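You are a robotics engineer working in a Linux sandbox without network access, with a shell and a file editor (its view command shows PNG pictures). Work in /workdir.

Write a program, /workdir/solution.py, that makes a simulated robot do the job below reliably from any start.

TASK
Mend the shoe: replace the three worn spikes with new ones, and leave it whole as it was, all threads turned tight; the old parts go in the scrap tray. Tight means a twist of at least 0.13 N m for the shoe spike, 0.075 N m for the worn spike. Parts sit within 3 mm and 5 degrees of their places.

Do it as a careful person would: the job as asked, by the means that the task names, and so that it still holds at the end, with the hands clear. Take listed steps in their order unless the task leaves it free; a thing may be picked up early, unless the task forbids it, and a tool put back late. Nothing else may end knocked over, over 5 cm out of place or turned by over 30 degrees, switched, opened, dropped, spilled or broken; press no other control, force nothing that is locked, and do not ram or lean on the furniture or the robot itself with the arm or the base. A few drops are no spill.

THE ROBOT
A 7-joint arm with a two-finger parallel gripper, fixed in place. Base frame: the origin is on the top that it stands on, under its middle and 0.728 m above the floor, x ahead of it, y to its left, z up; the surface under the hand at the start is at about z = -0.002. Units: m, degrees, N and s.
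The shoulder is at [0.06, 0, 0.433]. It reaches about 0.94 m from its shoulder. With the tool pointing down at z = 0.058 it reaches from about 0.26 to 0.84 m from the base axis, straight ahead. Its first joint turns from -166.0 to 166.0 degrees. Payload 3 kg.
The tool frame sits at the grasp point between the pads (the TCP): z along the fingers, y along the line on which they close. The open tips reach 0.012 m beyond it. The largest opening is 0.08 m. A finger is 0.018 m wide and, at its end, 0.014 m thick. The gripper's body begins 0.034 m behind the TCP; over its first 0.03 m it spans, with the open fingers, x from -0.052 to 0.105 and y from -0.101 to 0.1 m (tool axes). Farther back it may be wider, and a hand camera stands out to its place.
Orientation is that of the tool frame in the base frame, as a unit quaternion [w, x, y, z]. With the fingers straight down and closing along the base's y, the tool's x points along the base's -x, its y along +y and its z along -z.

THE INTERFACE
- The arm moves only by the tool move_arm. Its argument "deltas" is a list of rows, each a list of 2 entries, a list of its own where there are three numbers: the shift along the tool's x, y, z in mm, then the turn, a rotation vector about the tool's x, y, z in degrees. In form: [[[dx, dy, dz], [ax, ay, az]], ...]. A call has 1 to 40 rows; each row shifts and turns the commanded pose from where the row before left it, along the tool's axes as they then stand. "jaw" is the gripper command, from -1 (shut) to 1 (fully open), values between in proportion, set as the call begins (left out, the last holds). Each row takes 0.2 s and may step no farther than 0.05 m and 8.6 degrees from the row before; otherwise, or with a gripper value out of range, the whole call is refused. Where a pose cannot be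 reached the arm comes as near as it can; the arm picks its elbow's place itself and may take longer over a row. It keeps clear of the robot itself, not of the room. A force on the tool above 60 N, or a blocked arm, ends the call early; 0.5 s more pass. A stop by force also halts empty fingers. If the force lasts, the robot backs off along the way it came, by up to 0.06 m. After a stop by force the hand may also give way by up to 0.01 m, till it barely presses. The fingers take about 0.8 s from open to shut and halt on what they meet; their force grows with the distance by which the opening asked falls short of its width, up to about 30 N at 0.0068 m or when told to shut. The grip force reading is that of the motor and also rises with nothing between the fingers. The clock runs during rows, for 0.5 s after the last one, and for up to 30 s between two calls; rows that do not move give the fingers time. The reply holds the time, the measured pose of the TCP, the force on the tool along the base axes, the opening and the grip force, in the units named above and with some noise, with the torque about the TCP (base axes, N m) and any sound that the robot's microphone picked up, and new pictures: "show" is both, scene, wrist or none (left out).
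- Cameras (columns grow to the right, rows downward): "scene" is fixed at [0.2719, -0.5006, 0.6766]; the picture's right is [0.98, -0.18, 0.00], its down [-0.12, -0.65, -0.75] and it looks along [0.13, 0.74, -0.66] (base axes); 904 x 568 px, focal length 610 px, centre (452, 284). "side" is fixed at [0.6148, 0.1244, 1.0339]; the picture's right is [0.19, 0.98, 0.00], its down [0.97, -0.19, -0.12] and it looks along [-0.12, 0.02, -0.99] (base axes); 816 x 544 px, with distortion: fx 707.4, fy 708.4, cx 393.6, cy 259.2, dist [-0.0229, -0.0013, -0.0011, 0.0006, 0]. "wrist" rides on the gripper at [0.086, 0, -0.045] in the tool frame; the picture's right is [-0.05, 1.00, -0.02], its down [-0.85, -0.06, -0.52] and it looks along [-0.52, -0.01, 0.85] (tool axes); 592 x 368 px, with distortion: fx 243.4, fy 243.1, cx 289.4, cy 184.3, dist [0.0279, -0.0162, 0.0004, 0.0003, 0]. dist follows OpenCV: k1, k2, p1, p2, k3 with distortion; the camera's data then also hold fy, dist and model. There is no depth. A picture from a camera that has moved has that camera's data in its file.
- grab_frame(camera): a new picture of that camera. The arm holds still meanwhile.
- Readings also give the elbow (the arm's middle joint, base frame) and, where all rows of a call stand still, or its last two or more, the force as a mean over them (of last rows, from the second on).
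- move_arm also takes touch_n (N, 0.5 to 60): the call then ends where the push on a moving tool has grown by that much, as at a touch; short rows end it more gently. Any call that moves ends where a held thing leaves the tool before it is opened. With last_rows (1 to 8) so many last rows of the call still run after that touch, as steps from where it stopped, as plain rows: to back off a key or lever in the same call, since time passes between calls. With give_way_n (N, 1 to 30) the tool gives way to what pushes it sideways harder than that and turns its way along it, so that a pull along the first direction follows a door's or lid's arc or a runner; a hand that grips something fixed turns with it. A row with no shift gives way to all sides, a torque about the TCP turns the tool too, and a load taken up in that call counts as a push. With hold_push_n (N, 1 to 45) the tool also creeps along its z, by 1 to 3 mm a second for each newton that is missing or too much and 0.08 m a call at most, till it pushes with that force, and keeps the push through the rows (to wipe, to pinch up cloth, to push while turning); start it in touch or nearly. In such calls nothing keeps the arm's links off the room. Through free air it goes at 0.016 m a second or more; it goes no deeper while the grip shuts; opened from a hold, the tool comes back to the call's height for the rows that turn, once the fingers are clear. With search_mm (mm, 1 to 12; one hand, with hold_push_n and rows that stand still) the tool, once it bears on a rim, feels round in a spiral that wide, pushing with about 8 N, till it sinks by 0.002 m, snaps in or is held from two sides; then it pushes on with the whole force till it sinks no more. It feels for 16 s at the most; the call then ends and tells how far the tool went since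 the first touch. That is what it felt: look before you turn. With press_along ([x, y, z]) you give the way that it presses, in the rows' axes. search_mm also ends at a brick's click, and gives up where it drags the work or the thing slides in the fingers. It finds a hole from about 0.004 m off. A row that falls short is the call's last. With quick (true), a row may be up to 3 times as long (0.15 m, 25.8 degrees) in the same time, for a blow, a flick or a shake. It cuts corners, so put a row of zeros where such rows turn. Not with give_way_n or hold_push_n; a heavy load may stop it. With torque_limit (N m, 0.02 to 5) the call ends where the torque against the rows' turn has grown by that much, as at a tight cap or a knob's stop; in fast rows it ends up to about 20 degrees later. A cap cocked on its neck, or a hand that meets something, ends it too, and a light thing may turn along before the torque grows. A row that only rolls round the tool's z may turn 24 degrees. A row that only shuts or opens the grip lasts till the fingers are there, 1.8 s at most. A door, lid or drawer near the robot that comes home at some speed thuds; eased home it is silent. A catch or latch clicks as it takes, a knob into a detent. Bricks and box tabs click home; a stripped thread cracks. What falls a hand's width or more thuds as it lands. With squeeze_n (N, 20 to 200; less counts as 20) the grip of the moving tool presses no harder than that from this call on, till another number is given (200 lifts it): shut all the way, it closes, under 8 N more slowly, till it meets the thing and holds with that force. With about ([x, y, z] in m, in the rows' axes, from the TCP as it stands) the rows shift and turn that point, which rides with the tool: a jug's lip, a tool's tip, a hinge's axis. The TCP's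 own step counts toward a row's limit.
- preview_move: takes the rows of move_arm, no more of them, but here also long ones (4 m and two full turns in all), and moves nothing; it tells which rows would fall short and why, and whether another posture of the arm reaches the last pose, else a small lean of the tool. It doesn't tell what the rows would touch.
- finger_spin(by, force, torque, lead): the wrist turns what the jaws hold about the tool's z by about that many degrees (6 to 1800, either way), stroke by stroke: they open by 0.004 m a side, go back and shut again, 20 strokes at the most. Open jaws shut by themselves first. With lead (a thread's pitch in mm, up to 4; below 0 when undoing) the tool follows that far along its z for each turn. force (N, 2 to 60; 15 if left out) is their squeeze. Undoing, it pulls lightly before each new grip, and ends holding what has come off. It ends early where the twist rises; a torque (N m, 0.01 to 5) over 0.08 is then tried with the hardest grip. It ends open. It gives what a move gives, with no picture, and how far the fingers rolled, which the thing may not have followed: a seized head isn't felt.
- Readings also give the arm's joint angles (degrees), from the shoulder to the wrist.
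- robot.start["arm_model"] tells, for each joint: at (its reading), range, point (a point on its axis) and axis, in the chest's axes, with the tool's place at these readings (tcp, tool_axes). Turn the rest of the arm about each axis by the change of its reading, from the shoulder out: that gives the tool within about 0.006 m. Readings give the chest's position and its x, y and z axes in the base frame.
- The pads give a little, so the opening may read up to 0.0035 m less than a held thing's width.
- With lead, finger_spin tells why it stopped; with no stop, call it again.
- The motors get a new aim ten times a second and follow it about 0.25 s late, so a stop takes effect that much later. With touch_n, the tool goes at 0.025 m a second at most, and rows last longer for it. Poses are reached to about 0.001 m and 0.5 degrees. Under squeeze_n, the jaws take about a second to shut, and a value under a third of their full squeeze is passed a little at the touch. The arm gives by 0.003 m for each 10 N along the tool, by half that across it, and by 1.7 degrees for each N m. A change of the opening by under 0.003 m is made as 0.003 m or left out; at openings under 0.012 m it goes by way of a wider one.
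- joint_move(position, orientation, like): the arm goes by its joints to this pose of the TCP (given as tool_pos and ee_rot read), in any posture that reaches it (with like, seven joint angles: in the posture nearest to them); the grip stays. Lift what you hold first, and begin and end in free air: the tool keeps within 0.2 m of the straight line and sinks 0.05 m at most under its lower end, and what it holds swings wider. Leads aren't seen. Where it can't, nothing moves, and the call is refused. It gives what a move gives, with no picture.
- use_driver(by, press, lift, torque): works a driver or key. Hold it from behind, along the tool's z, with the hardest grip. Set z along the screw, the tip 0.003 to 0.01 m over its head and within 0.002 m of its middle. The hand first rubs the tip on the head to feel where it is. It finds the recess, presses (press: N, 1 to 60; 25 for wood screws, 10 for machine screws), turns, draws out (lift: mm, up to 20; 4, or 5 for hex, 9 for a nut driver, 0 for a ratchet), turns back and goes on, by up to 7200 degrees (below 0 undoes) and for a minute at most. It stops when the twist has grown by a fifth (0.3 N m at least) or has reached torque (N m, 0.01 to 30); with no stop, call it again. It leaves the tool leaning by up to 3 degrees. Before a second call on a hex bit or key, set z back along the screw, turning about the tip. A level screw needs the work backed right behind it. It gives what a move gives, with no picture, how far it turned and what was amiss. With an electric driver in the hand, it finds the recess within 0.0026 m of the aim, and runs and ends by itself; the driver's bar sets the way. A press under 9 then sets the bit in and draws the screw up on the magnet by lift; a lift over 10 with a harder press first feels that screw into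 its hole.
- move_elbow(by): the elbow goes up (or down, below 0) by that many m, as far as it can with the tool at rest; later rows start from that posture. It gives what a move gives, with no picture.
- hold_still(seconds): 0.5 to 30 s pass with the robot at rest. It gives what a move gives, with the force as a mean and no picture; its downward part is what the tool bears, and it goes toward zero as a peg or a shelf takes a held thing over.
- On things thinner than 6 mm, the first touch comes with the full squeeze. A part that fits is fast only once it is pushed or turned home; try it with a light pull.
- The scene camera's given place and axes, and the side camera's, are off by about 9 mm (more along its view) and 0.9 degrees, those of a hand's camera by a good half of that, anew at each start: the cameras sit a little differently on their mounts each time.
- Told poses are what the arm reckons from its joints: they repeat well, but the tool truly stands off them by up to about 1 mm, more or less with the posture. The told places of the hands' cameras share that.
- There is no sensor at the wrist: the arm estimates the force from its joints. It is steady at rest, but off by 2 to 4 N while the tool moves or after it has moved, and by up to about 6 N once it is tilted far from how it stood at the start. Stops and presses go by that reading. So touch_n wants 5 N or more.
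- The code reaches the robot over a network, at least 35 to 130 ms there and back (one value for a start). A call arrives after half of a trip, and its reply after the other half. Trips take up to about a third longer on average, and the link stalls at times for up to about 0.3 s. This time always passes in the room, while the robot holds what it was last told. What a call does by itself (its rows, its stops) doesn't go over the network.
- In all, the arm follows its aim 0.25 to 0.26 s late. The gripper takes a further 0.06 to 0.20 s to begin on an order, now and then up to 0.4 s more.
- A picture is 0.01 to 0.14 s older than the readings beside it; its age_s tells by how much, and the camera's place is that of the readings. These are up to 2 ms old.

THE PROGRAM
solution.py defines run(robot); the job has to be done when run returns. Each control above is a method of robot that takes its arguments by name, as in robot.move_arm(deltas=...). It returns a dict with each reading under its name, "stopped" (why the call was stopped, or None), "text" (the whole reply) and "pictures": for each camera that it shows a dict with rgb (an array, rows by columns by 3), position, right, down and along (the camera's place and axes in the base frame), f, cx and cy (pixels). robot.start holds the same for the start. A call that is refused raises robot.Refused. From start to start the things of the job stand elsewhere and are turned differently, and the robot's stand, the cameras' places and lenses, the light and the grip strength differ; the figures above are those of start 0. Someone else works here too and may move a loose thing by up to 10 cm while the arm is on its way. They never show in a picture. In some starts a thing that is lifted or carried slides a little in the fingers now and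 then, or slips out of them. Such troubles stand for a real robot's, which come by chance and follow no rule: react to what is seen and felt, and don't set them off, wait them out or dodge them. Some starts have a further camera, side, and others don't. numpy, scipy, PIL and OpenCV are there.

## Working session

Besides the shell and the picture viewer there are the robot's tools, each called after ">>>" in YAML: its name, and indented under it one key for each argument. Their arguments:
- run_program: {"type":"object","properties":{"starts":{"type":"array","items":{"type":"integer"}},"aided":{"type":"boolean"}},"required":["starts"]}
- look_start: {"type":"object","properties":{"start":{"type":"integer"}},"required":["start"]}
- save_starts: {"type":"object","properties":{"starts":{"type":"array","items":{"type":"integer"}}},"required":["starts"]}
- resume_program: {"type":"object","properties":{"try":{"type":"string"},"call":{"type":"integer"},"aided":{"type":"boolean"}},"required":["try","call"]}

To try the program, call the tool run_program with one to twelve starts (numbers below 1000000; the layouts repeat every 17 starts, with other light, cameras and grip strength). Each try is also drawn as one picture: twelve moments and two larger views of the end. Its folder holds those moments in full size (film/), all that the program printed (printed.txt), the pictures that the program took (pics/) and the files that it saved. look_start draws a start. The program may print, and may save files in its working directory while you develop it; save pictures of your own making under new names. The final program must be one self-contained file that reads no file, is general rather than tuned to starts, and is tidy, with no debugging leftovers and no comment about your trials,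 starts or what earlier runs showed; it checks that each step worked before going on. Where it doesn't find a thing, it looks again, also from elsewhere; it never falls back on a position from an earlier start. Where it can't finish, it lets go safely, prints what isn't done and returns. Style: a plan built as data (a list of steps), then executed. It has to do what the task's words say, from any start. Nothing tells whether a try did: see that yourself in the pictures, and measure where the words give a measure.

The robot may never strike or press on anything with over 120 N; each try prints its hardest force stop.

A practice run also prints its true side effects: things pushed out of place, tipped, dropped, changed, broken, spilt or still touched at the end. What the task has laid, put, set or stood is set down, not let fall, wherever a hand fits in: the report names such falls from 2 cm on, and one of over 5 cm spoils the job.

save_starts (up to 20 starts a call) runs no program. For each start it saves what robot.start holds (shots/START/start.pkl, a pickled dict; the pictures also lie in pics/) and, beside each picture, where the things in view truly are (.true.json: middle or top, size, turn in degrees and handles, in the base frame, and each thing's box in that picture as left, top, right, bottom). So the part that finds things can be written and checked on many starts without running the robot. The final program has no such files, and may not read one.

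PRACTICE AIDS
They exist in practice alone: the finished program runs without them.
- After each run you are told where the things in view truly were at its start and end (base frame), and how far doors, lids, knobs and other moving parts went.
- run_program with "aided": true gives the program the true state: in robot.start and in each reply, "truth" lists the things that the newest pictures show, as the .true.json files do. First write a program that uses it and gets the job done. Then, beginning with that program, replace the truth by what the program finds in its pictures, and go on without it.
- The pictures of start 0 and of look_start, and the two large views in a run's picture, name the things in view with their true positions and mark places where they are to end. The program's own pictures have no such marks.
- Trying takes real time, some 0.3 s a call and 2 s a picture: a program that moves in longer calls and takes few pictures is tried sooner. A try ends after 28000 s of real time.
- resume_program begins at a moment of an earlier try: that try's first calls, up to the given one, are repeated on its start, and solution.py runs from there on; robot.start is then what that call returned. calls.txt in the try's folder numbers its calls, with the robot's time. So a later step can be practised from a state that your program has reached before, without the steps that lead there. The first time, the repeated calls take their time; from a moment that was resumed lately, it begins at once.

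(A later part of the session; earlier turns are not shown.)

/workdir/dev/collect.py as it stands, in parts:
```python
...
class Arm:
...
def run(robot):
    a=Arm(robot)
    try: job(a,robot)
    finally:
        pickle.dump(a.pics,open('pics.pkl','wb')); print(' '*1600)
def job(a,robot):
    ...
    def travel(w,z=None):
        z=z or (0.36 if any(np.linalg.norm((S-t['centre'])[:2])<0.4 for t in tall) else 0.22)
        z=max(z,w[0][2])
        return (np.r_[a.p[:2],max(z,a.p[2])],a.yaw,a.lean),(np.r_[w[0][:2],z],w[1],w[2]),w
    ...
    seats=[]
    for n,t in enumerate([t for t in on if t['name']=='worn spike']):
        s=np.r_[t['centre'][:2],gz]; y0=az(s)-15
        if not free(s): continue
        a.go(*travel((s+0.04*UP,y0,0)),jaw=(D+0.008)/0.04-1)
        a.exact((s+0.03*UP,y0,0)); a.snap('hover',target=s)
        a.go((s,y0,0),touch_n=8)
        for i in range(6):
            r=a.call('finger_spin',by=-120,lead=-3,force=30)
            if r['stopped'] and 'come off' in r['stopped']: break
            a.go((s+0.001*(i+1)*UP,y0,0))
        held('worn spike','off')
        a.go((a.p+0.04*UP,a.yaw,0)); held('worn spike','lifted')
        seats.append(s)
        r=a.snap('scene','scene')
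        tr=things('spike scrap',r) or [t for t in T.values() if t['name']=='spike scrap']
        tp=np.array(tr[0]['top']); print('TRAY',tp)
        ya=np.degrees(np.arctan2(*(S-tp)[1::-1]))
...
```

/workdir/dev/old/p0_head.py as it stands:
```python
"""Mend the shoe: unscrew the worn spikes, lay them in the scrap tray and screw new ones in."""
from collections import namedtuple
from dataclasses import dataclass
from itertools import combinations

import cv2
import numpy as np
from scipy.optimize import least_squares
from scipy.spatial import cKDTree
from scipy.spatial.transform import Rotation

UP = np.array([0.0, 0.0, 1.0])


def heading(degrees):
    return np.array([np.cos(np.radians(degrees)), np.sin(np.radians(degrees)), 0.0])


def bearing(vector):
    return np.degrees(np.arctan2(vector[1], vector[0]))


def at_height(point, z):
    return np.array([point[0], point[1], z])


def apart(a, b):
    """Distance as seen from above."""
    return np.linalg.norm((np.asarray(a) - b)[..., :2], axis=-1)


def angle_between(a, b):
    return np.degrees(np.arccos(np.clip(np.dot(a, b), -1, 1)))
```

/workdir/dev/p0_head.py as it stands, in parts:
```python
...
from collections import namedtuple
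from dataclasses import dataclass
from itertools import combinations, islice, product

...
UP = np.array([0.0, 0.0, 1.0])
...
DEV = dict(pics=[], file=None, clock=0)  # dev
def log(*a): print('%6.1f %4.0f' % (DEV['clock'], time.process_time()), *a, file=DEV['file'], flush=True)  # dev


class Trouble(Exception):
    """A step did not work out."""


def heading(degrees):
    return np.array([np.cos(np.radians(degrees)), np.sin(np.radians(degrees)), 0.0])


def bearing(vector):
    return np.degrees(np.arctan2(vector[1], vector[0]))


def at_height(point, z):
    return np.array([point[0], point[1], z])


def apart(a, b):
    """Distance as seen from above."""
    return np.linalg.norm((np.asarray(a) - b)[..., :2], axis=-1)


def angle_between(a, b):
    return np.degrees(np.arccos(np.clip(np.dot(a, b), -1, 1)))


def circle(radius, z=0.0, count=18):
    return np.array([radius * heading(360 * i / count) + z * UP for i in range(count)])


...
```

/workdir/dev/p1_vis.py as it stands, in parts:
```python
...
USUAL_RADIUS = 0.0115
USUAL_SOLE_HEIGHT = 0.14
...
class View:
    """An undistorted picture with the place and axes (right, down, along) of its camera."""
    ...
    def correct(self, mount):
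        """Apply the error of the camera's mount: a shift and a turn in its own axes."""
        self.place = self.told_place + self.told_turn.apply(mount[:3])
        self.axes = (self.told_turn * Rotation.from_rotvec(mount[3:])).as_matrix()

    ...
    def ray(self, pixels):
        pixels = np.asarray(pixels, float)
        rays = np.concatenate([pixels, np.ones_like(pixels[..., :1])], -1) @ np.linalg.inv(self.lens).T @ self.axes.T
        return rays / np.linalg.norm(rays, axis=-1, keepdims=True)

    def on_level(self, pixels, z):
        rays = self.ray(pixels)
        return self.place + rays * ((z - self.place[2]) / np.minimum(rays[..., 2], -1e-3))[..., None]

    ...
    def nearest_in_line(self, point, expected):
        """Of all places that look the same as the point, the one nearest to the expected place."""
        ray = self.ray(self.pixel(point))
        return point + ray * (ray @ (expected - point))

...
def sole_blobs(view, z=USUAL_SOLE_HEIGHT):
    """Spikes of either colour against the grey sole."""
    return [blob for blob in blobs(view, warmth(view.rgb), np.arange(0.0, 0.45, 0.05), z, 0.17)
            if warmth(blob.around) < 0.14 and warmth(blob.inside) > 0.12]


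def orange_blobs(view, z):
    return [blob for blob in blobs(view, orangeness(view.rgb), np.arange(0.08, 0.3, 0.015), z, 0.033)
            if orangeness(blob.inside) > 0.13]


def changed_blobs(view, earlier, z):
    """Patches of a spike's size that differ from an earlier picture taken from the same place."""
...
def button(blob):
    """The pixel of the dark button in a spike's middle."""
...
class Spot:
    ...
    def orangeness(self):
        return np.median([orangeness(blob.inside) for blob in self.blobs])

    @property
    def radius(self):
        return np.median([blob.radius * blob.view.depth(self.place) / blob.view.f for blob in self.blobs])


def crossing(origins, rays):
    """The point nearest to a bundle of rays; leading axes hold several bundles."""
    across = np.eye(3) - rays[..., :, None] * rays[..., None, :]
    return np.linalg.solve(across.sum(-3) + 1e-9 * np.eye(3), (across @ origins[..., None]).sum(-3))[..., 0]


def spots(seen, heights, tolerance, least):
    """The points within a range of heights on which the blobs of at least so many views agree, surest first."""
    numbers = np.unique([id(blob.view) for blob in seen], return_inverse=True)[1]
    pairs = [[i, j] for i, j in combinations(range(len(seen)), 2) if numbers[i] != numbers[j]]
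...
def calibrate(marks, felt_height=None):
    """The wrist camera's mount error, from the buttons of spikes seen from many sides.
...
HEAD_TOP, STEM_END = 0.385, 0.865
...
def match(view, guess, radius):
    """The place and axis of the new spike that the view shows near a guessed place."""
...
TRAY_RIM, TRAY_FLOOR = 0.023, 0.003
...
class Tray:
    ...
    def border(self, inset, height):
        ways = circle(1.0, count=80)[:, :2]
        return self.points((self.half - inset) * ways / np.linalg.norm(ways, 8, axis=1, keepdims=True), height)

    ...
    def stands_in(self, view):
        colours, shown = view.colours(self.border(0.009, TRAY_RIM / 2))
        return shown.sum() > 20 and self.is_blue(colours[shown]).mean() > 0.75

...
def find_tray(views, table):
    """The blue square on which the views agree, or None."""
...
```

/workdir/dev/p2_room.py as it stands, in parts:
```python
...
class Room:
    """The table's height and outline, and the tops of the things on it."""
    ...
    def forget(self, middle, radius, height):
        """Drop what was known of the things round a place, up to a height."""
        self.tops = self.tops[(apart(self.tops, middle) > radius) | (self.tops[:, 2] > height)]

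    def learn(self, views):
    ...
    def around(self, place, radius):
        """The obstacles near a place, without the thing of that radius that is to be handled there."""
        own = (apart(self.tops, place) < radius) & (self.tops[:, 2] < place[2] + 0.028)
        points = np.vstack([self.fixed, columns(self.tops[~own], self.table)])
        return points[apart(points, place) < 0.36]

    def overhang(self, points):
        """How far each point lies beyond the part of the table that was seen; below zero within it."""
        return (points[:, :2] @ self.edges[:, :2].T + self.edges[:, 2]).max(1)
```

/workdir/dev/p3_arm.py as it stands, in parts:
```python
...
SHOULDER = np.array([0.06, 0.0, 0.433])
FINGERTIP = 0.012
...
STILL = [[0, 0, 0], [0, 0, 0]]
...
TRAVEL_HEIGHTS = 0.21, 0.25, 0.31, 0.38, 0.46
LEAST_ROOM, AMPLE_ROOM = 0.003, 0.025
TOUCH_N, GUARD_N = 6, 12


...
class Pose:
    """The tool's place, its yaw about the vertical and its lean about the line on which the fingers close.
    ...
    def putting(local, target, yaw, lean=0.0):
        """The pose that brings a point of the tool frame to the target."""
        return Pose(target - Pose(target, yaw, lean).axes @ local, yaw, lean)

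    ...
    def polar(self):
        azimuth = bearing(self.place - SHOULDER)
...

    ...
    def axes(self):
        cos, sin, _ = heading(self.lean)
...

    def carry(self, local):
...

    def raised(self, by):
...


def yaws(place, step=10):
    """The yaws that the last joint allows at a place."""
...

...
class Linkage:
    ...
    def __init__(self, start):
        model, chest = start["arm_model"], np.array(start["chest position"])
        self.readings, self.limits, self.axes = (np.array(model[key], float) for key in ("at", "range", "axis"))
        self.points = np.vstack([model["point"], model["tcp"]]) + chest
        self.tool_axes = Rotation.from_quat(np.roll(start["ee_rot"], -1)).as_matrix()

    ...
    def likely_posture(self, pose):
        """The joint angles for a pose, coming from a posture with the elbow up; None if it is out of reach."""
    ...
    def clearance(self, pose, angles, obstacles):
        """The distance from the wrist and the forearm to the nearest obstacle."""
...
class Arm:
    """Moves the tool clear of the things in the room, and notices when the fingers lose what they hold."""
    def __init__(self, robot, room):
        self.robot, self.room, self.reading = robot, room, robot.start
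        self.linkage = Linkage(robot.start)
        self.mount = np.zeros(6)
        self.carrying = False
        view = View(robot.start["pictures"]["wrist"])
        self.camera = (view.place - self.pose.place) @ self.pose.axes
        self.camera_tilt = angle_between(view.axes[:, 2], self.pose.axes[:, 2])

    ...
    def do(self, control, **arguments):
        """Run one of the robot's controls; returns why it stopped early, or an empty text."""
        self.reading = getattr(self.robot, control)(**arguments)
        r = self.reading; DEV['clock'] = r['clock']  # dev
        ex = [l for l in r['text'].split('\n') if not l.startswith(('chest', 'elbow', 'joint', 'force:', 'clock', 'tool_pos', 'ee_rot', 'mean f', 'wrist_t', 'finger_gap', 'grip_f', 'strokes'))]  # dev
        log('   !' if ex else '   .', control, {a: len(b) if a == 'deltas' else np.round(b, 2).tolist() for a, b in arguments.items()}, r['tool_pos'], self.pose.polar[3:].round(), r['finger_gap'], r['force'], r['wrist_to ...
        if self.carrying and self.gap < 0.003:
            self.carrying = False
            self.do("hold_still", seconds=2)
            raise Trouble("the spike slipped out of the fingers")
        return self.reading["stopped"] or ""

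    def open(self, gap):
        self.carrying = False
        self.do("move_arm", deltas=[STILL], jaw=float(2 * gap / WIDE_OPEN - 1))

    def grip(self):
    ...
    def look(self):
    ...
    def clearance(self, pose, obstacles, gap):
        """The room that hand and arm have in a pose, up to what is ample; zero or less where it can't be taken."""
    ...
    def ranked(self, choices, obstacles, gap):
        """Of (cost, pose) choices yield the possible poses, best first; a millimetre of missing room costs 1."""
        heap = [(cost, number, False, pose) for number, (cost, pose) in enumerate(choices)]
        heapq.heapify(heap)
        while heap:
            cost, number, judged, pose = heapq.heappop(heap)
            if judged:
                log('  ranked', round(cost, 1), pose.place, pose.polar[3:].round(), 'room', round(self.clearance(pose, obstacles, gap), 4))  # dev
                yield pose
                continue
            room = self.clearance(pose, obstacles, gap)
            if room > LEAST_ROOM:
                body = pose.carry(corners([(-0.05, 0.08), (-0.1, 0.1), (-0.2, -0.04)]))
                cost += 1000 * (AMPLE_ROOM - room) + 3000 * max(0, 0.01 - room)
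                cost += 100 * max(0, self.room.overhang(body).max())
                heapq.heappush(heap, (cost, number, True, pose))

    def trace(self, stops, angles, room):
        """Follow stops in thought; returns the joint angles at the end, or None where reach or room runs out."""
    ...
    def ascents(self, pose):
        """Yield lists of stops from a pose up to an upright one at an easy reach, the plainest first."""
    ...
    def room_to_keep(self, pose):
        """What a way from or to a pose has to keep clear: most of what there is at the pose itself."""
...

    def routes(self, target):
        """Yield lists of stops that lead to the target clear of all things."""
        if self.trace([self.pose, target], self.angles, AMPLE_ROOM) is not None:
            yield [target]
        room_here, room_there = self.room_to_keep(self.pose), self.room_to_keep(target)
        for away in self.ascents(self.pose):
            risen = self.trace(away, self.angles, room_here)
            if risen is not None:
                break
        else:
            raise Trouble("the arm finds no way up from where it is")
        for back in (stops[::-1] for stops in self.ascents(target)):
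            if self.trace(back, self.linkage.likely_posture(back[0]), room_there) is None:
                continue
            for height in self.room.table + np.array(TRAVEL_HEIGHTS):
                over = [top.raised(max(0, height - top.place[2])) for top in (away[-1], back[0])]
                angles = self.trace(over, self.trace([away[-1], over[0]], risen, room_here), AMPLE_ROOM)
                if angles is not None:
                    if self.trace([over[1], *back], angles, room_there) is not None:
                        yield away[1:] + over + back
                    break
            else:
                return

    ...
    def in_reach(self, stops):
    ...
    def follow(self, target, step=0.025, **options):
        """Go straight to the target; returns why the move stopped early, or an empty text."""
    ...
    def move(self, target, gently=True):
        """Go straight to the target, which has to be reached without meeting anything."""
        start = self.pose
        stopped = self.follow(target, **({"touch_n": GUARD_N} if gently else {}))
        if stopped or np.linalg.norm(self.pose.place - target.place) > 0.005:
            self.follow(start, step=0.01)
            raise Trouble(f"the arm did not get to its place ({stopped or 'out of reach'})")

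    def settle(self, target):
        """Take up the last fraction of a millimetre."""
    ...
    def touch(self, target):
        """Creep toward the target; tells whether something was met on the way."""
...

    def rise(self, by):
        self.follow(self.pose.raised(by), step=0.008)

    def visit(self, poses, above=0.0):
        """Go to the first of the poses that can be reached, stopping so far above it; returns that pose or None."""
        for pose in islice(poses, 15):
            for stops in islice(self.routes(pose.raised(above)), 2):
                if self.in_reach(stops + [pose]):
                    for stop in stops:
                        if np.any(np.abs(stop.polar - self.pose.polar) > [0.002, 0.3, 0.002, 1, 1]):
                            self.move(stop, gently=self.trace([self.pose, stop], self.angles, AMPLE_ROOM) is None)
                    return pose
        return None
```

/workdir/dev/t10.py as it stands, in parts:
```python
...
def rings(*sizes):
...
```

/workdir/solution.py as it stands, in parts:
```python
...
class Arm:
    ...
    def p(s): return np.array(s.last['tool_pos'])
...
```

```bash
cd /workdir/dev; cp p3_arm.py old/p3_arm_v1.py; python - <<'E'
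import re
s=open('p0_head.py').read()
s=s.replace('''    """A step did not work out."""
''','''    """A step did not work out."""


class Stuck(Trouble):
    """The arm met something or fell short of its place."""
''')
s=s.replace('''def log(*a):''','''def true(tag, p, axes=np.eye(3)):  # dev
    T = [t for t in DEV.get('truth') or [] if t['name'] in ('shoe spike', 'worn spike')]  # dev
    if T: t = min(T, key=lambda t: np.linalg.norm(t['centre'] - p)); log('TRUE', tag, t['name'], t['centre'], 'est-true', ((p - t['centre'] - 0.12 * t['size'][0] * UP) @ axes * 1000).round(1), 'tilt', t['tilt'], 'yaw', t['yaw'], t['size'][0])  # dev
def log(*a):''')
open('p0_head.py','w').write(s)

s=open('p3_arm.py').read()
s=s.replace('''        self.carrying = False
        view = View(robot''','''        self.carrying = False
        self.missed = []
        view = View(robot''')
s=s.replace("r = self.reading; DEV['clock'] = r['clock']  # dev","r = self.reading; DEV['clock'] = r['clock']; DEV['truth'] = r.get('truth')  # dev")
s=s.replace('''                cost += 100 * max(0, self.room.overhang(body).max())
''','''                cost += 100 * max(0, self.room.overhang(body).max())
                cost += 40 * sum(np.all(np.abs(pose.polar - miss.polar) < [0.03, 5, 0.05, 25, 12]) for miss in self.missed)
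''')
s=s.replace('''    def routes(self, target):''','''    def way_up(self):
        """Stops from here up into free air, and the joint angles there."""
        room = self.room_to_keep(self.pose)
        for stops in self.ascents(self.pose):
            angles = self.trace(stops, self.angles, room)
            if angles is not None:
                return stops, angles
        stops = next(self.ascents(self.pose))
        log('  no traced way up')  # dev
        return stops, self.linkage.likely_posture(stops[-1])

    def routes(self, target):''')
s=s.replace('''        for away in self.ascents(self.pose):
            risen = self.trace(away, self.angles, room_here)
            if risen is not None:
                break
        else:
            raise Trouble("the arm finds no way up from where it is")
''','''        away, risen = self.way_up()
''')
s=s.replace('''            self.follow(start, step=0.01)
            raise Trouble(f"the arm did''','''            self.missed.append(target)
            self.follow(start, step=0.01)
            raise Stuck(f"the arm did''')
i=s.index('    def visit(self')
s=s[:i]+'''    def travel(self, stops):
        for stop in stops:
            if np.any(np.abs(stop.polar - self.pose.polar) > [0.002, 0.3, 0.002, 1, 1]):
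                self.move(stop, gently=self.trace([self.pose, stop], self.angles, AMPLE_ROOM) is None)

    def retreat(self):
        """Go up into free air, and raise the elbow if it has swung aside."""
        self.travel(self.way_up()[0])
        if abs(self.angles[2]) > ELBOW_SWING:
            self.do("move_elbow", by=0.2)

    def visit(self, poses, above=0.0):
        """Go to the first of the poses that can be reached, stopping so far above it; returns that pose or None."""
        if abs(self.angles[2]) > ELBOW_SWING:
            self.retreat()
        for pose in islice(poses, 15):
            for stops in islice(self.routes(pose.raised(above)), 2):
                if self.in_reach(stops + [pose]):
                    try:
                        self.travel(stops)
                    except Stuck:
                        self.missed.append(pose)
                        raise
                    return pose
        return None
'''
s=s.replace("TOUCH_N, GUARD_N = 6, 12","TOUCH_N, GUARD_N = 6, 12\nELBOW_SWING = 45")
open('p3_arm.py','w').write(s)
E
cat > p4_job.py <<'E'
from p3_arm import *  # part
# ---------------------------------------------------------------- looking round

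WORN_SPIKES = 3
SOLE_HEIGHTS = 0.06, 0.26
HOVER = 0.03


class Scout:
    """Finds the shoe's seats, the loose spikes and the tray with the wrist camera."""

    def __init__(self, arm):
        self.arm, self.room = arm, arm.room
        self.radius = USUAL_RADIUS
        self.shoe = self.tray = None
        self.seats, self.spares, self.overview = [], [], []

    def ring(self, middle, height, radius, count, slant=12):
        """Free poses that put the camera on a circle above a place, looking down and slanting inward."""
        azimuth = bearing(middle - SHOULDER)
        middle = at_height(SHOULDER + np.clip(apart(middle, SHOULDER), 0.3, 0.66) * heading(azimuth), height)
        poses = [Pose.putting(self.arm.camera, middle - radius * heading(yaw), yaw, self.arm.camera_tilt - slant)
                 for yaw in azimuth + np.linspace(-100, 185, count)]
        return [pose for pose in poses if self.arm.clearance(pose, self.room.solid, self.arm.gap) >= AMPLE_ROOM]

    def look_from(self, poses):
        views = []
        for pose in sorted(poses, key=lambda pose: pose.polar[3], reverse=bool(self.arm.pose.polar[3] > 45)):
            with suppress(Stuck):
                if self.arm.visit([pose]):
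                    views.append(self.arm.look())
        return views

    def scan(self, place):
        """Views from all round a place, as close as the things there allow; they also renew the map."""
        for height in self.shoe[2] + np.array([0.16, 0.24, 0.34]):
            poses = self.ring(place, height, 0.2 * height, 5)
            if len(poses) >= 4:
                break
        views = self.look_from(poses)
        if len(views) >= 3:
            self.room.forget(place, 0.12, self.room.table + 0.05)
            self.room.learn(views)
        return views

    def likely_shoe_places(self):
        views = [View(picture) for picture in self.arm.robot.start["pictures"].values()]
        points = np.array([view.on_level(blob.pixel, USUAL_SOLE_HEIGHT) for view in views for blob in sole_blobs(view)])
        groups = [points[apart(points, point) < 0.15] for point in points if apart(point, SHOULDER) < 0.85]
        crowded = [max(groups, key=len).mean(0)] if groups else []
        return crowded + [SHOULDER + 0.5 * heading(azimuth) for azimuth in (0, 55, -55, -110, 110)]

    def find_shoe(self):
        """Views from high up that show the shoe."""
        self.arm.move(self.arm.pose.raised(max(0, TRAVEL_HEIGHTS[-1] - self.arm.pose.place[2])), gently=False)
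        for place in self.likely_shoe_places():
            views = self.look_from(self.ring(place, 0.64, 0.12, 6))
            marks = spots([blob for view in views for blob in sole_blobs(view)], SOLE_HEIGHTS, 0.02, 3)
            if len(marks) >= 4:
                self.shoe = np.median([mark.place for mark in marks], 0)
                return views
        raise Trouble("the shoe is not to be seen")

    def on_sole(self, views):
        """The spikes on the sole, the most orange first."""
        marks = spots([blob for view in views for blob in sole_blobs(view, self.shoe[2])], SOLE_HEIGHTS, 0.016, 5)
        marks = [mark for mark in marks if apart(mark.place, self.shoe) < 0.22]
        marks = sorted((mark for mark in marks if abs(mark.place[2] - marks[0].place[2]) < 0.02),
                       key=lambda mark: -mark.orangeness)
        log('on_sole', [(len(m.blobs), round(float(m.orangeness), 2), round(float(m.radius), 4)) for m in marks])  # dev
        if len(marks) <= WORN_SPIKES or marks[-WORN_SPIKES].orangeness > 0.7 * marks[-WORN_SPIKES - 1].orangeness:
            raise Trouble("the worn spikes can't be told from the sound ones")
        return marks

    def loose(self, seen, heights):
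        """The places, other than the seats, on which blobs agree."""
        found = spots(seen, heights, 0.006, 3)
        return [spot for spot in found if all(np.linalg.norm(spot.place - seat) > 0.015 for seat in self.seats)]

    def chart(self, rings, marks, felt_height=None):
        """Set the camera right by the marks on the sole, then place everything that the rings of views show."""
        views = [view for ring in rings for view in ring]
        self.arm.mount = calibrate(marks, felt_height)
        for view in views:
            view.correct(self.arm.mount)
        self.seats = [mark.place for mark in marks]
        self.shoe = np.mean(self.seats, 0)
        self.radius = 0.935 * np.median([mark.radius for mark in marks[:-WORN_SPIKES]])
        spares = self.loose([blob for view in views for blob in orange_blobs(view, 0.0)], (-0.04, 0.05))
        self.spares = [spot.centred() for spot in spares[:WORN_SPIKES]]
        if self.spares:
            self.room.table = np.median(self.spares, 0)[2] - STEM_END * self.radius
        self.tray = find_tray(views, self.room.table)
        self.room.forget(self.shoe, np.inf, np.inf)
        self.room.learn(rings[0])
        self.room.forget(self.shoe, np.inf, self.shoe[2] + 0.04)
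        for ring in rings[1:]:
            self.room.learn(ring)
        log('chart', 'R', self.radius, 'table', self.room.table, 'spares', self.spares, [len(s.blobs) for s in spares], self.tray, len(self.room.tops), len(self.room.solid))  # dev

    def feel_height(self, place):
        """The height of a seated spike's middle, by a touch on its top with shut fingers."""
        top = place + HEAD_TOP * self.radius * UP
        self.arm.open(0.0)
        choices = [(0.01 * abs(yaw - self.arm.pose.yaw), Pose.putting(FINGERTIP * UP, top, yaw)) for yaw in yaws(top)]
        pose = self.arm.reach(choices, self.room.around(place, 0.06), 0.0, HOVER)
        if not self.arm.touch(pose.raised(-0.02)):
            raise Trouble("nothing is felt where the shoe was seen")
        felt = self.arm.pose.place[2] - FINGERTIP - HEAD_TOP * self.radius
        true('felt', at_height(place, felt))  # dev
        self.arm.rise(HOVER)
        return felt

    def survey(self):
        high = self.find_shoe()
        self.overview = self.look_from(self.ring(self.shoe, 0.5, 0.15, 8))
        self.chart([high, self.overview], self.on_sole(high + self.overview))
        close = self.look_from(self.ring(self.shoe, self.shoe[2] + 0.19, 0.09, 5, slant=28))
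        marks = self.on_sole(high + self.overview + close)
        T = [t for p in DEV['pics'] for t in p['truth'] or []]  # dev
        self.chart([high, self.overview, close], marks, self.feel_height(marks[0].place))
        DEV['truth'] = T; [true('seat', p) for p in self.seats + self.spares]  # dev

    def wide_views(self):
        """Yield rings of views that between them cover the table."""
        yield self.look_from([view.pose for view in self.overview])
        for turn in (-35, 35):
            middle = SHOULDER + 0.55 * heading(bearing(self.shoe - SHOULDER) + turn)
            yield self.look_from(self.ring(middle, 0.5, 0.15, 6))

    def new_spikes(self, views):
        seen = [blob for view in views for blob in orange_blobs(view, self.room.table + 0.03)]
        return self.loose(seen, (self.room.table - 0.01, self.shoe[2] + 0.03))

    def find_spare(self):
        """The place of a loose new spike, as seen just now from close by."""
        search = self.wide_views()
        while True:
            while self.spares:
                last_seen = self.spares.pop(0)
                found = self.new_spikes(self.scan(last_seen))
                nearest = min(found, key=lambda spot: apart(spot.place, last_seen), default=None)
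                log('find_spare', last_seen, [(s.place, len(s.blobs)) for s in found])  # dev
                if nearest and apart(nearest.place, last_seen) < 0.04:
                    return nearest.centred()
                if nearest and all(apart(nearest.place, other) > 0.02 for other in self.spares):
                    self.spares.insert(0, nearest.place)
            views = next(search, None)
            if views is None:
                raise Trouble("no loose new spike is to be seen")
            self.spares = [spot.place for spot in self.new_spikes(views)]

    def find_dropped(self):
        """The place of a worn spike that lies where none lay at first."""
        seen = []
        for view in next(self.wide_views()):
            earlier = min(self.overview, key=lambda other: apart(other.place, view.place))
            seen += [blob for blob in changed_blobs(view, earlier, self.room.table + 0.03)]
        found = self.loose(seen, (self.room.table - 0.01, self.shoe[2] + 0.03))
        log('find_dropped', [(s.place, len(s.blobs), s.orangeness) for s in found])  # dev
        for spot in found:
            if spot.orangeness < 0.16 and apart(spot.place, self.tray.middle) > self.tray.half:
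                return spot.place
        raise Trouble("the worn spike is not to be seen")

    def locate_tray(self):
        nearby = [self.scan(self.tray.middle)] if self.tray else []
        for views in chain(nearby, self.wide_views()):
            tray = find_tray(views, self.room.table)
            if tray:
                self.tray = tray
                log('tray', tray)  # dev
                return views
        raise Trouble("the scrap tray is not to be seen")

    def free_places(self):
        """A few places on the table, at an easy reach, that are far from all things and from its edges."""
        azimuths = bearing(self.shoe - SHOULDER) + np.arange(-70, 71, 7)
        places = np.array([at_height(SHOULDER + reach * heading(azimuth), self.room.table)
                           for reach, azimuth in product((0.48, 0.54, 0.6, 0.66), azimuths)])
        space = np.minimum(cKDTree(self.room.solid[:, :2]).query(places[:, :2])[0], -self.room.overhang(places))
        return places[np.argsort(0.05 * apart(places, self.arm.pose.place) - np.minimum(space, 0.13))[:3]]


# ---------------------------------------------------------------- the work

# Where a spike's middle lies in the tool frame when it is turned in its seat, and when it is carried.
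SEAT_GRIP, CARRY_GRIP = 0.009 * UP, 0.0075 * UP
PITCH = 0.003
THREAD_LENGTH = 0.0033
TORQUE = 0.22
LEANS = range(-25, 46, 5)
LIKENESS = 0.8


class Cobbler:
    """The steps of the repair; each one checks its result and raises Trouble if it is amiss."""

    def __init__(self, scout):
        self.scout, self.arm, self.room = scout, scout.arm, scout.room

    @property
    def opening(self):
        return 2 * self.scout.radius + 0.009

    def see(self, place):
        """The new spike expected at a place, as the wrist camera shows it."""
        view = self.arm.look()
        fit = match(view, place, self.scout.radius)
        log('see', round(fit.likeness, 3), 'off', ((fit.place - place) @ self.arm.pose.axes * 1000).round(1), 'in line', ((view.nearest_in_line(fit.place, place) - place) @ self.arm.pose.axes * 1000).round(1), 'axis', fit.axis @ self.arm.pose.axes)  # dev
        true('match', fit.place, self.arm.pose.axes); true('line', view.nearest_in_line(fit.place, place), self.arm.pose.axes)  # dev
        if not fit.likeness > LIKENESS:
            raise Trouble("the new spike is not where it was expected")
        return fit._replace(place=view.nearest_in_line(fit.place, place))

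    # At a seat

    def go_over(self, seat, clockwise):
        """Hover over a seat; returns the yaw at which strokes begin and how far there is room to turn."""
        obstacles, turns = self.room.around(seat, 0.06), yaws(seat)
        room = np.array([self.arm.clearance(Pose.putting(SEAT_GRIP, seat, yaw), obstacles, self.opening)
                         for yaw in turns])
        sweeps = [(first, first + count) for count in (12, 9, 6, 3) for first in range(len(turns) - count)]
        first, last = max(sweeps, key=lambda s: 1000 * room[s[0]:s[1] + 1].min() + (s[1] - s[0])
                          - 0.05 * abs(s[0] + s[1] - len(turns)))
        pose = Pose.putting(SEAT_GRIP, seat, turns[last if clockwise else first])
        log('go_over', first, last, (room * 1000).round())  # dev
        if room[first:last + 1].min() < LEAST_ROOM or not self.arm.visit([pose], HOVER):
            raise Trouble("there is no room to turn the spike")
        return pose.yaw, float(turns[last] - turns[first])

    def stroke(self, seat, climb, yaw, **spin):
        """Turn the spike that stands so far above its seat by one stroke; returns why that ended early."""
        pose = Pose.putting(SEAT_GRIP, seat + climb * UP, yaw)
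        self.arm.move(pose)
        self.arm.settle(pose)
        stopped = self.arm.do("finger_spin", lead=1000 * PITCH * float(np.sign(spin["by"])), **spin)
        true('stroke', seat)  # dev
        if "hold nothing" in stopped:
            raise Trouble("there is no spike in the seat")
        return stopped

    def unscrew(self, seat):
        self.arm.open(self.opening)
        yaw, sweep = self.go_over(seat, clockwise=False)
        for force, turned in product((30, 60), np.arange(0, 840, sweep)):
            if "come off" in self.stroke(seat, min(PITCH * turned / 360, THREAD_LENGTH), yaw, by=-sweep, force=force):
                self.arm.carrying = True
                return
        raise Trouble("the worn spike does not come off")

    def tighten(self, seat, climb=0.0):
        self.arm.open(self.opening)
        yaw, sweep = self.go_over(seat, clockwise=True)
        for turned in np.arange(0, 1200, sweep):
            left = max(0.0, climb - PITCH * turned / 360)
            stopped = self.stroke(seat, left, yaw, by=sweep, force=30, torque=TORQUE)
            if "torque asked" in stopped and abs(self.arm.reading["fingers rolled"]) < 15:
                break
        else:
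            raise Trouble("the spike does not come tight")
        self.arm.rise(HOVER)
        if np.linalg.norm(self.see(seat).place - seat) > 0.003:
            raise Trouble("the spike does not sit down in its seat")

    def screw_home(self, seat):
        self.tighten(seat, THREAD_LENGTH - PITCH / 3)

    def insert(self, seat):
        """Bring a new spike to the seat and start it in the thread."""
        self.fetch()
        yaw, sweep = self.go_over(seat, clockwise=True)
        held, lean, straight = self.in_hand()
        if not straight:
            raise Trouble("the new spike has shifted in the fingers")
        pose = Pose.putting(held, seat, yaw, lean)
        for search in (0, 4, 7):
            self.arm.move(pose.raised(0.01))
            self.arm.settle(pose.raised(0.01))
            self.arm.touch(pose.raised(-0.003))
            true('touch', seat); log('touch height', self.arm.pose.place - pose.place)  # dev
            if search:
                self.arm.do("move_arm", deltas=[STILL] * 10, hold_push_n=8, search_mm=search)
            turn = min(sweep, 60)
            sunk = self.arm.pose.carry(held) - PITCH * turn / 360 * UP
            self.arm.follow(Pose.putting(held, sunk, yaw - turn, lean))
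            true('turned', seat)  # dev
            if self.arm.held_back():
                self.arm.open(self.opening)
                return
        raise Trouble("the new spike does not take the thread")

    # On the table

    def over_table(self, local, place, yaw, lean):
        """The pose that brings a point of the tool to a place, but keeps the fingertips off the table."""
        pose = Pose.putting(local, place, yaw, lean)
        tips = pose.carry(np.array([[-0.009, 0, FINGERTIP], [0.009, 0, FINGERTIP]]))[:, 2].min()
        return pose.raised(max(0.0, self.room.table + 0.003 - tips))

    def hover_over(self, place, axis):
        """Go above the grasp that best lines up with a spike's axis and has room; returns that grasp."""
        choices = []
        for yaw, lean, shift in product(yaws(place), LEANS, (0.0, -0.004, 0.004)):
            pose = self.over_table(CARRY_GRIP + [shift, 0, 0], place, yaw, lean)
            askew = angle_between(-pose.axes[:, 2], axis)
            cost = 0.5 * askew + 15 * (askew > 7) + 200 * abs(axis @ pose.axes[:, 1]) + 3000 * abs(shift)
            choices.append((cost + 0.02 * abs(pose.polar[3] - 45), pose))
        self.arm.open(self.opening)
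        return self.arm.reach(choices, self.room.around(place, 2 * self.scout.radius), self.opening, HOVER)

    def close_on(self, grasp):
        self.arm.settle(grasp.raised(HOVER / 2))
        self.arm.move(grasp)
        self.arm.settle(grasp)
        self.arm.grip()
        self.arm.rise(HOVER)

    def take_new(self):
        place, axis = self.scout.find_spare(), UP
        true('spare', place)  # dev
        self.scout.spares.append(place)
        for _ in range(3):
            grasp = self.hover_over(place, axis)
            fit = self.see(place)
            if np.linalg.norm(fit.place - place) > 0.005:
                raise Trouble("the new spike has moved")
            if angle_between(fit.axis, axis) < 30:
                break
            axis = fit.axis
        self.close_on(self.over_table((place - grasp.place) @ grasp.axes, fit.place, grasp.yaw, grasp.lean))
        self.scout.spares.pop()

    def in_hand(self):
        """The held new spike's place in the tool frame, the lean that stands it up, and whether it is held well."""
        pose = self.arm.pose
        fit = self.see(pose.carry(CARRY_GRIP))
        held, axis = (fit.place - pose.place) @ pose.axes, fit.axis @ pose.axes
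        lean = bearing([-axis[2], axis[0]])
        return held, lean, abs(lean) < 10 and abs(axis[1]) < 0.12 and np.linalg.norm(held - CARRY_GRIP) < 0.003

    def fetch(self):
        """Get a new spike straight into the fingers; one that sits askew is stood on the table and taken anew."""
        for _ in range(5):
            if not self.arm.carrying:
                self.take_new()
            held, lean, straight = self.in_hand()
            if straight:
                return
            self.scout.spares.insert(0, self.put_aside(held, lean))
        raise Trouble("the new spike can't be gripped straight")

    def put_aside(self, held=CARRY_GRIP, upright=0.0):
        """Set the held spike down on a free part of the table, leaning as nearly as may be by the given angle."""
        places = self.scout.free_places() + STEM_END * self.scout.radius * UP
        choices = [(abs(lean - upright) + 0.02 * abs(yaw - yaws(place).mean()) + 3 * number,
                    self.over_table(held, place, yaw, lean))
                   for number, place in enumerate(places) for yaw, lean in product(yaws(place, 15), LEANS)]
        pose = self.arm.reach(choices, self.room.solid, self.opening, HOVER)
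        self.set_down(pose)
        return pose.carry(held)

    def set_down(self, pose):
        self.arm.move(pose.raised(0.012))
        if not self.arm.touch(pose.raised(-0.01)):
            raise Trouble("nothing is felt under the spike")
        self.arm.rise(0.001)
        self.arm.open(self.opening)
        true('set down', self.arm.pose.carry(CARRY_GRIP))  # dev
        self.arm.rise(HOVER)

    def scrap(self, _seat):
        """Lay the worn spike in the tray, beside those that are there."""
        if self.arm.carrying:
            self.arm.rise(HOVER)
        else:
            self.close_on(self.hover_over(self.scout.find_dropped(), UP))
        views = self.scout.locate_tray()
        tray, radius = self.scout.tray, self.scout.radius
        contents = tray.contents(views)
        middle = tray.middle + (TRAY_FLOOR + STEM_END * radius) * UP
        places = [place for place in middle + np.vstack([0 * UP, circle(2 * radius + 0.006, count=12)])
                  if np.all(apart(contents, place) > radius + 0.001)]
        choices = [(0.5 * abs(lean) + 0.02 * abs(yaw - yaws(place).mean()), Pose.putting(SEAT_GRIP, place, yaw, lean))
                   for place in places for yaw, lean in product(yaws(place, 15), (0, -12, 12, -24, 24))]
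        obstacles = np.vstack([self.room.around(middle, 1.5 * tray.half), tray.border(0.003, TRAY_RIM), contents])
        pose = self.arm.reach(choices, obstacles, self.opening, HOVER)
        if not tray.stands_in(self.arm.look()):
            raise Trouble("the scrap tray has moved")
        self.set_down(pose)

    def let_go(self):
        """Leave the fingers empty and the hand in free air."""
        with suppress(Trouble, self.arm.robot.Refused):
            if self.arm.carrying:
                self.put_aside()
        with suppress(Trouble, self.arm.robot.Refused):
            self.arm.retreat()


# ---------------------------------------------------------------- the plan

Step = namedtuple("Step", "label action seat")
ATTEMPTS = 5


def make_plan(cobbler, seats):
    plan = []
    for number, seat in enumerate(seats[-WORN_SPIKES:], 1):
        plan += [Step(f"unscrew worn spike {number}", cobbler.unscrew, seat),
                 Step(f"lay worn spike {number} in the scrap tray", cobbler.scrap, seat),
                 Step(f"start new spike {number} in its thread", cobbler.insert, seat),
                 Step(f"turn new spike {number} tight", cobbler.screw_home, seat)]
    for number, seat in enumerate(seats[:-WORN_SPIKES], 1):
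        plan.append(Step(f"make sure that sound spike {number} is tight", cobbler.tighten, seat))
    return plan


def attempt(robot, label, action, *arguments):
    """Try an action until it works; tells whether it did."""
    for _ in range(ATTEMPTS):
        try:
            log('STEP', label)  # dev
            action(*arguments)
            return True
        except (Trouble, robot.Refused) as trouble:
            log('TROUBLE', label, trouble)  # dev
            print(f"{label}: {trouble}")
    return False


def run(robot):
    cameras = [picture["position"] for name, picture in robot.start["pictures"].items() if name != "wrist"]
    scout = Scout(Arm(robot, Room(cameras)))
    cobbler = Cobbler(scout)
    DEV['scout'] = scout  # dev
    if not attempt(robot, "look the work over", scout.survey):
        cobbler.let_go()
        print("Not done: no spike was replaced.")
        return
    undone = []
    for step in make_plan(cobbler, scout.seats):
        if any(step.seat is other.seat for other in undone) or not attempt(robot, *step):
            undone.append(step)
            cobbler.let_go()
    cobbler.let_go()
    print("Not done: " + "; ".join(step.label for step in undone) if undone else "The shoe is mended.")
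job = run  # dev
def run(robot):  # dev
    DEV.update(file=open('log.txt', 'w'), pics=[], clock=0); t0 = time.time()  # dev
    try: job(robot)  # dev
    except Exception: log(traceback.format_exc()); print(traceback.format_exc()[-600:])  # dev
    s = DEV['scout']; pickle.dump(DEV['pics'], open('pics.pkl', 'wb')); pickle.dump(dict(tops=s.room.tops, ground=s.room.ground, table=s.room.table, seats=s.seats, radius=s.radius, mount=s.arm.mount), open('room.pkl', 'wb'))  # dev
    print('clock', round(DEV['clock']), 'cpu', round(time.process_time()), 'real', round(time.time() - t0), 'pics', len(DEV['pics']))  # dev
E
python - <<'E'
s=open('p0_head.py').read()
s=s.replace("from dataclasses import","from contextlib import suppress\nfrom dataclasses import").replace("import combinations,","import chain, combinations,")
open('p0_head.py','w').write(s)
s=open('p1_vis.py').read()
s=s.replace('''for blob in self.blobs])


def crossing''','''for blob in self.blobs])

    def centred(self):
        """The place by the spike's button, which a partly hidden outline doesn't put off."""
        origins = np.array([blob.view.place for blob in self.blobs])
        rays = np.array([blob.view.ray(button(blob)) for blob in self.blobs])
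        while len(rays) >= 3:
            place = crossing(origins, rays)
            misses = np.linalg.norm(np.cross(place - origins, rays), axis=1)
            if misses.max() < 0.001:
                return place
            origins, rays = (np.delete(rows, misses.argmax(), 0) for rows in (origins, rays))
        return self.place


def crossing''')
open('p1_vis.py','w').write(s)
s=open('p3_arm.py').read()
s=s.replace('''    def rise(self, by):''','''    def held_back(self):
        """Pull lightly on what the fingers hold; tells whether it stays put."""
        start = self.pose
        stays = bool(self.follow(start.raised(0.008), step=0.001, touch_n=GUARD_N))
        if stays:
            self.follow(start.raised(0.001), step=0.002)
        return stays

    def rise(self, by):''')
s+='''
    def reach(self, choices, obstacles, gap, above):
        """Go so far above the best of the (cost, pose) choices; returns that pose."""
        pose = self.visit(self.ranked(choices, obstacles, gap), above)
        if pose is None:
            raise Trouble("the hand finds no way there")
        return pose
'''
open('p3_arm.py','w').write(s)
E
cat > build.py <<'E'
import sys,glob
final='final' in sys.argv
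out=[]
for f in sorted(glob.glob('/workdir/dev/p[0-9]_*.py')):
    L=[l for l in open(f).read().rstrip('\n').split('\n') if not l.endswith('# part') and not(final and l.endswith('# dev'))]
    out.append('\n'.join(L))
s='\n\n\n'.join(out)+'\n'
for a in sys.argv[1:]:
    if a.endswith('.py'): s+=open(a).read()
open('/workdir/solution.py','w').write(s)
compile(s,'solution.py','exec'); print(len(s.split('\n')),'lines')
E
python build.py; grep -n -i "touch\|pull" ../runs/00[2-6]*/printed.txt | cut -c1-260 | head -40
```

```text
1378 lines
../runs/002_start0/printed.txt:9:>> move_arm {'touch_n': 6}
../runs/003_start0/printed.txt:1:>> move_arm {'touch_n': 6}
../runs/003_start0/printed.txt:35:>> move_arm {'touch_n': 6}
../runs/003_start0/printed.txt:38:>> move_arm {'touch_n': 6}
../runs/004_start0/printed.txt:13:>> move_arm {'touch_n': 6}
../runs/004_start0/printed.txt:22:>> move_arm {'touch_n': 6}
```

>>> run_program:
  starts: [0]
  aided: true

```text
start 0: the program ran to its end; ended at 4196 s after 1618 calls; force stops 0; side effects: none; picture: runs/012_start0/film.png
truly, at the start (base frame, m): shoe spike middle [0.456, 0.077, 0.126], turned -140.0 degrees; shoe spike middle [0.403, -0.151, 0.004], turned 35.0 degrees; shoe spike middle [0.503, 0.085, 0.126], turned -140.0 degrees; shoe spike middle [0.507, 0.15, 0.126], turned -140.0 degrees; shoe spike middle [0.536, 0.115, 0.126], turned -140.0 degrees; shoe spike middle [0.329, 0.197, 0.004], turned -67.0 degrees; shoe spike middle [0.339, 0.119, 0.004], turned -105.0 degrees; worn spike middle [0.593, 0.22, 0.126], turned -140.0 degrees; worn spike middle [0.471, 0.123, 0.126], turned -140.0 degrees; worn spike middle [0.621, 0.187, 0.126], turned -140.0 degrees; spike scrap top [0.669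, 0.345, 0.001], turned -130.0 degrees; spike block middle [0.379, -0.016, 0.004], turned -84.0 degrees
truly, at the end (base frame, m): shoe spike middle [0.456, 0.077, 0.126], turned -138.0 degrees; shoe spike middle [0.403, -0.151, 0.004], turned 35.0 degrees; shoe spike middle [0.503, 0.085, 0.126], turned -136.0 degrees; shoe spike middle [0.507, 0.15, 0.126], turned -140.0 degrees; shoe spike middle [0.536, 0.115, 0.126], turned -137.0 degrees; shoe spike middle [0.329, 0.197, 0.004], turned -67.0 degrees; shoe spike middle [0.339, 0.119, 0.004], turned -105.0 degrees; worn spike middle [0.593, 0.22, 0.129], turned -20.0 degrees; worn spike middle [0.471, 0.123, 0.129], turned -150.0 degrees; worn spike middle [0.621, 0.187, 0.129], turned -136.0 degrees; spike scrap top [0.669, 0.345, 0.001], turned -130.0 degrees; spike block middle [0.379, -0.016, 0.004], turned -84.0 degrees; scrap tray middle [0.669, 0.345, 0.007], turned -130.0 degrees
unscrew worn spike 1: the worn spike does not come off
unscrew worn spike 1: the worn spike does not come off
unscrew worn spike 1: the worn spike does not come off
unscrew worn spike 1: the worn spike does not come off
unscrew worn spike 1: the worn spike does not come off
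unscrew worn spike 2: the worn spike does not come off
unscrew worn spike 2: the worn spike does not come off
unscrew worn spike 2: the worn spike does not come off
unscrew worn spike 2: the worn spike does not come off
unscrew worn spike 2: the worn spike does not come off
unscrew worn spike 3: the worn spike does not come off
unscrew worn spike 3: the worn spike does not come off
unscrew worn spike 3: the worn spike does not come off
unscrew worn spike 3: the worn spike does not come off
unscrew worn spike 3: the worn spike does not come off
make sure that sound spike 4 is tight: there is no room to turn the spike
make sure that sound spike 4 is tight: there is no room to turn the spike
make sure that sound spike 4 is tight: there is no room to turn the spike
make sure that sound spike 4 is tight: there is no room to turn the spike
make sure that sound spike 4 is tight: there is no room to turn the spike
Not done: unscrew worn spike 1; lay worn spike 1 in the scrap tray; start new spike 1 in its thread; turn new spike 1 tight; unscrew worn spike 2; lay worn spike 2 in the scrap tray; start new spike 2 in its thread; turn new spike 2 tight; unscrew worn spike 3; lay worn spike 3 in the scrap tray; start new spike 3 in its thread; turn new spike 3 tight; make sure that sound spike 4 is tight
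clock 4196 cpu 74 real 3141 pics 22
```

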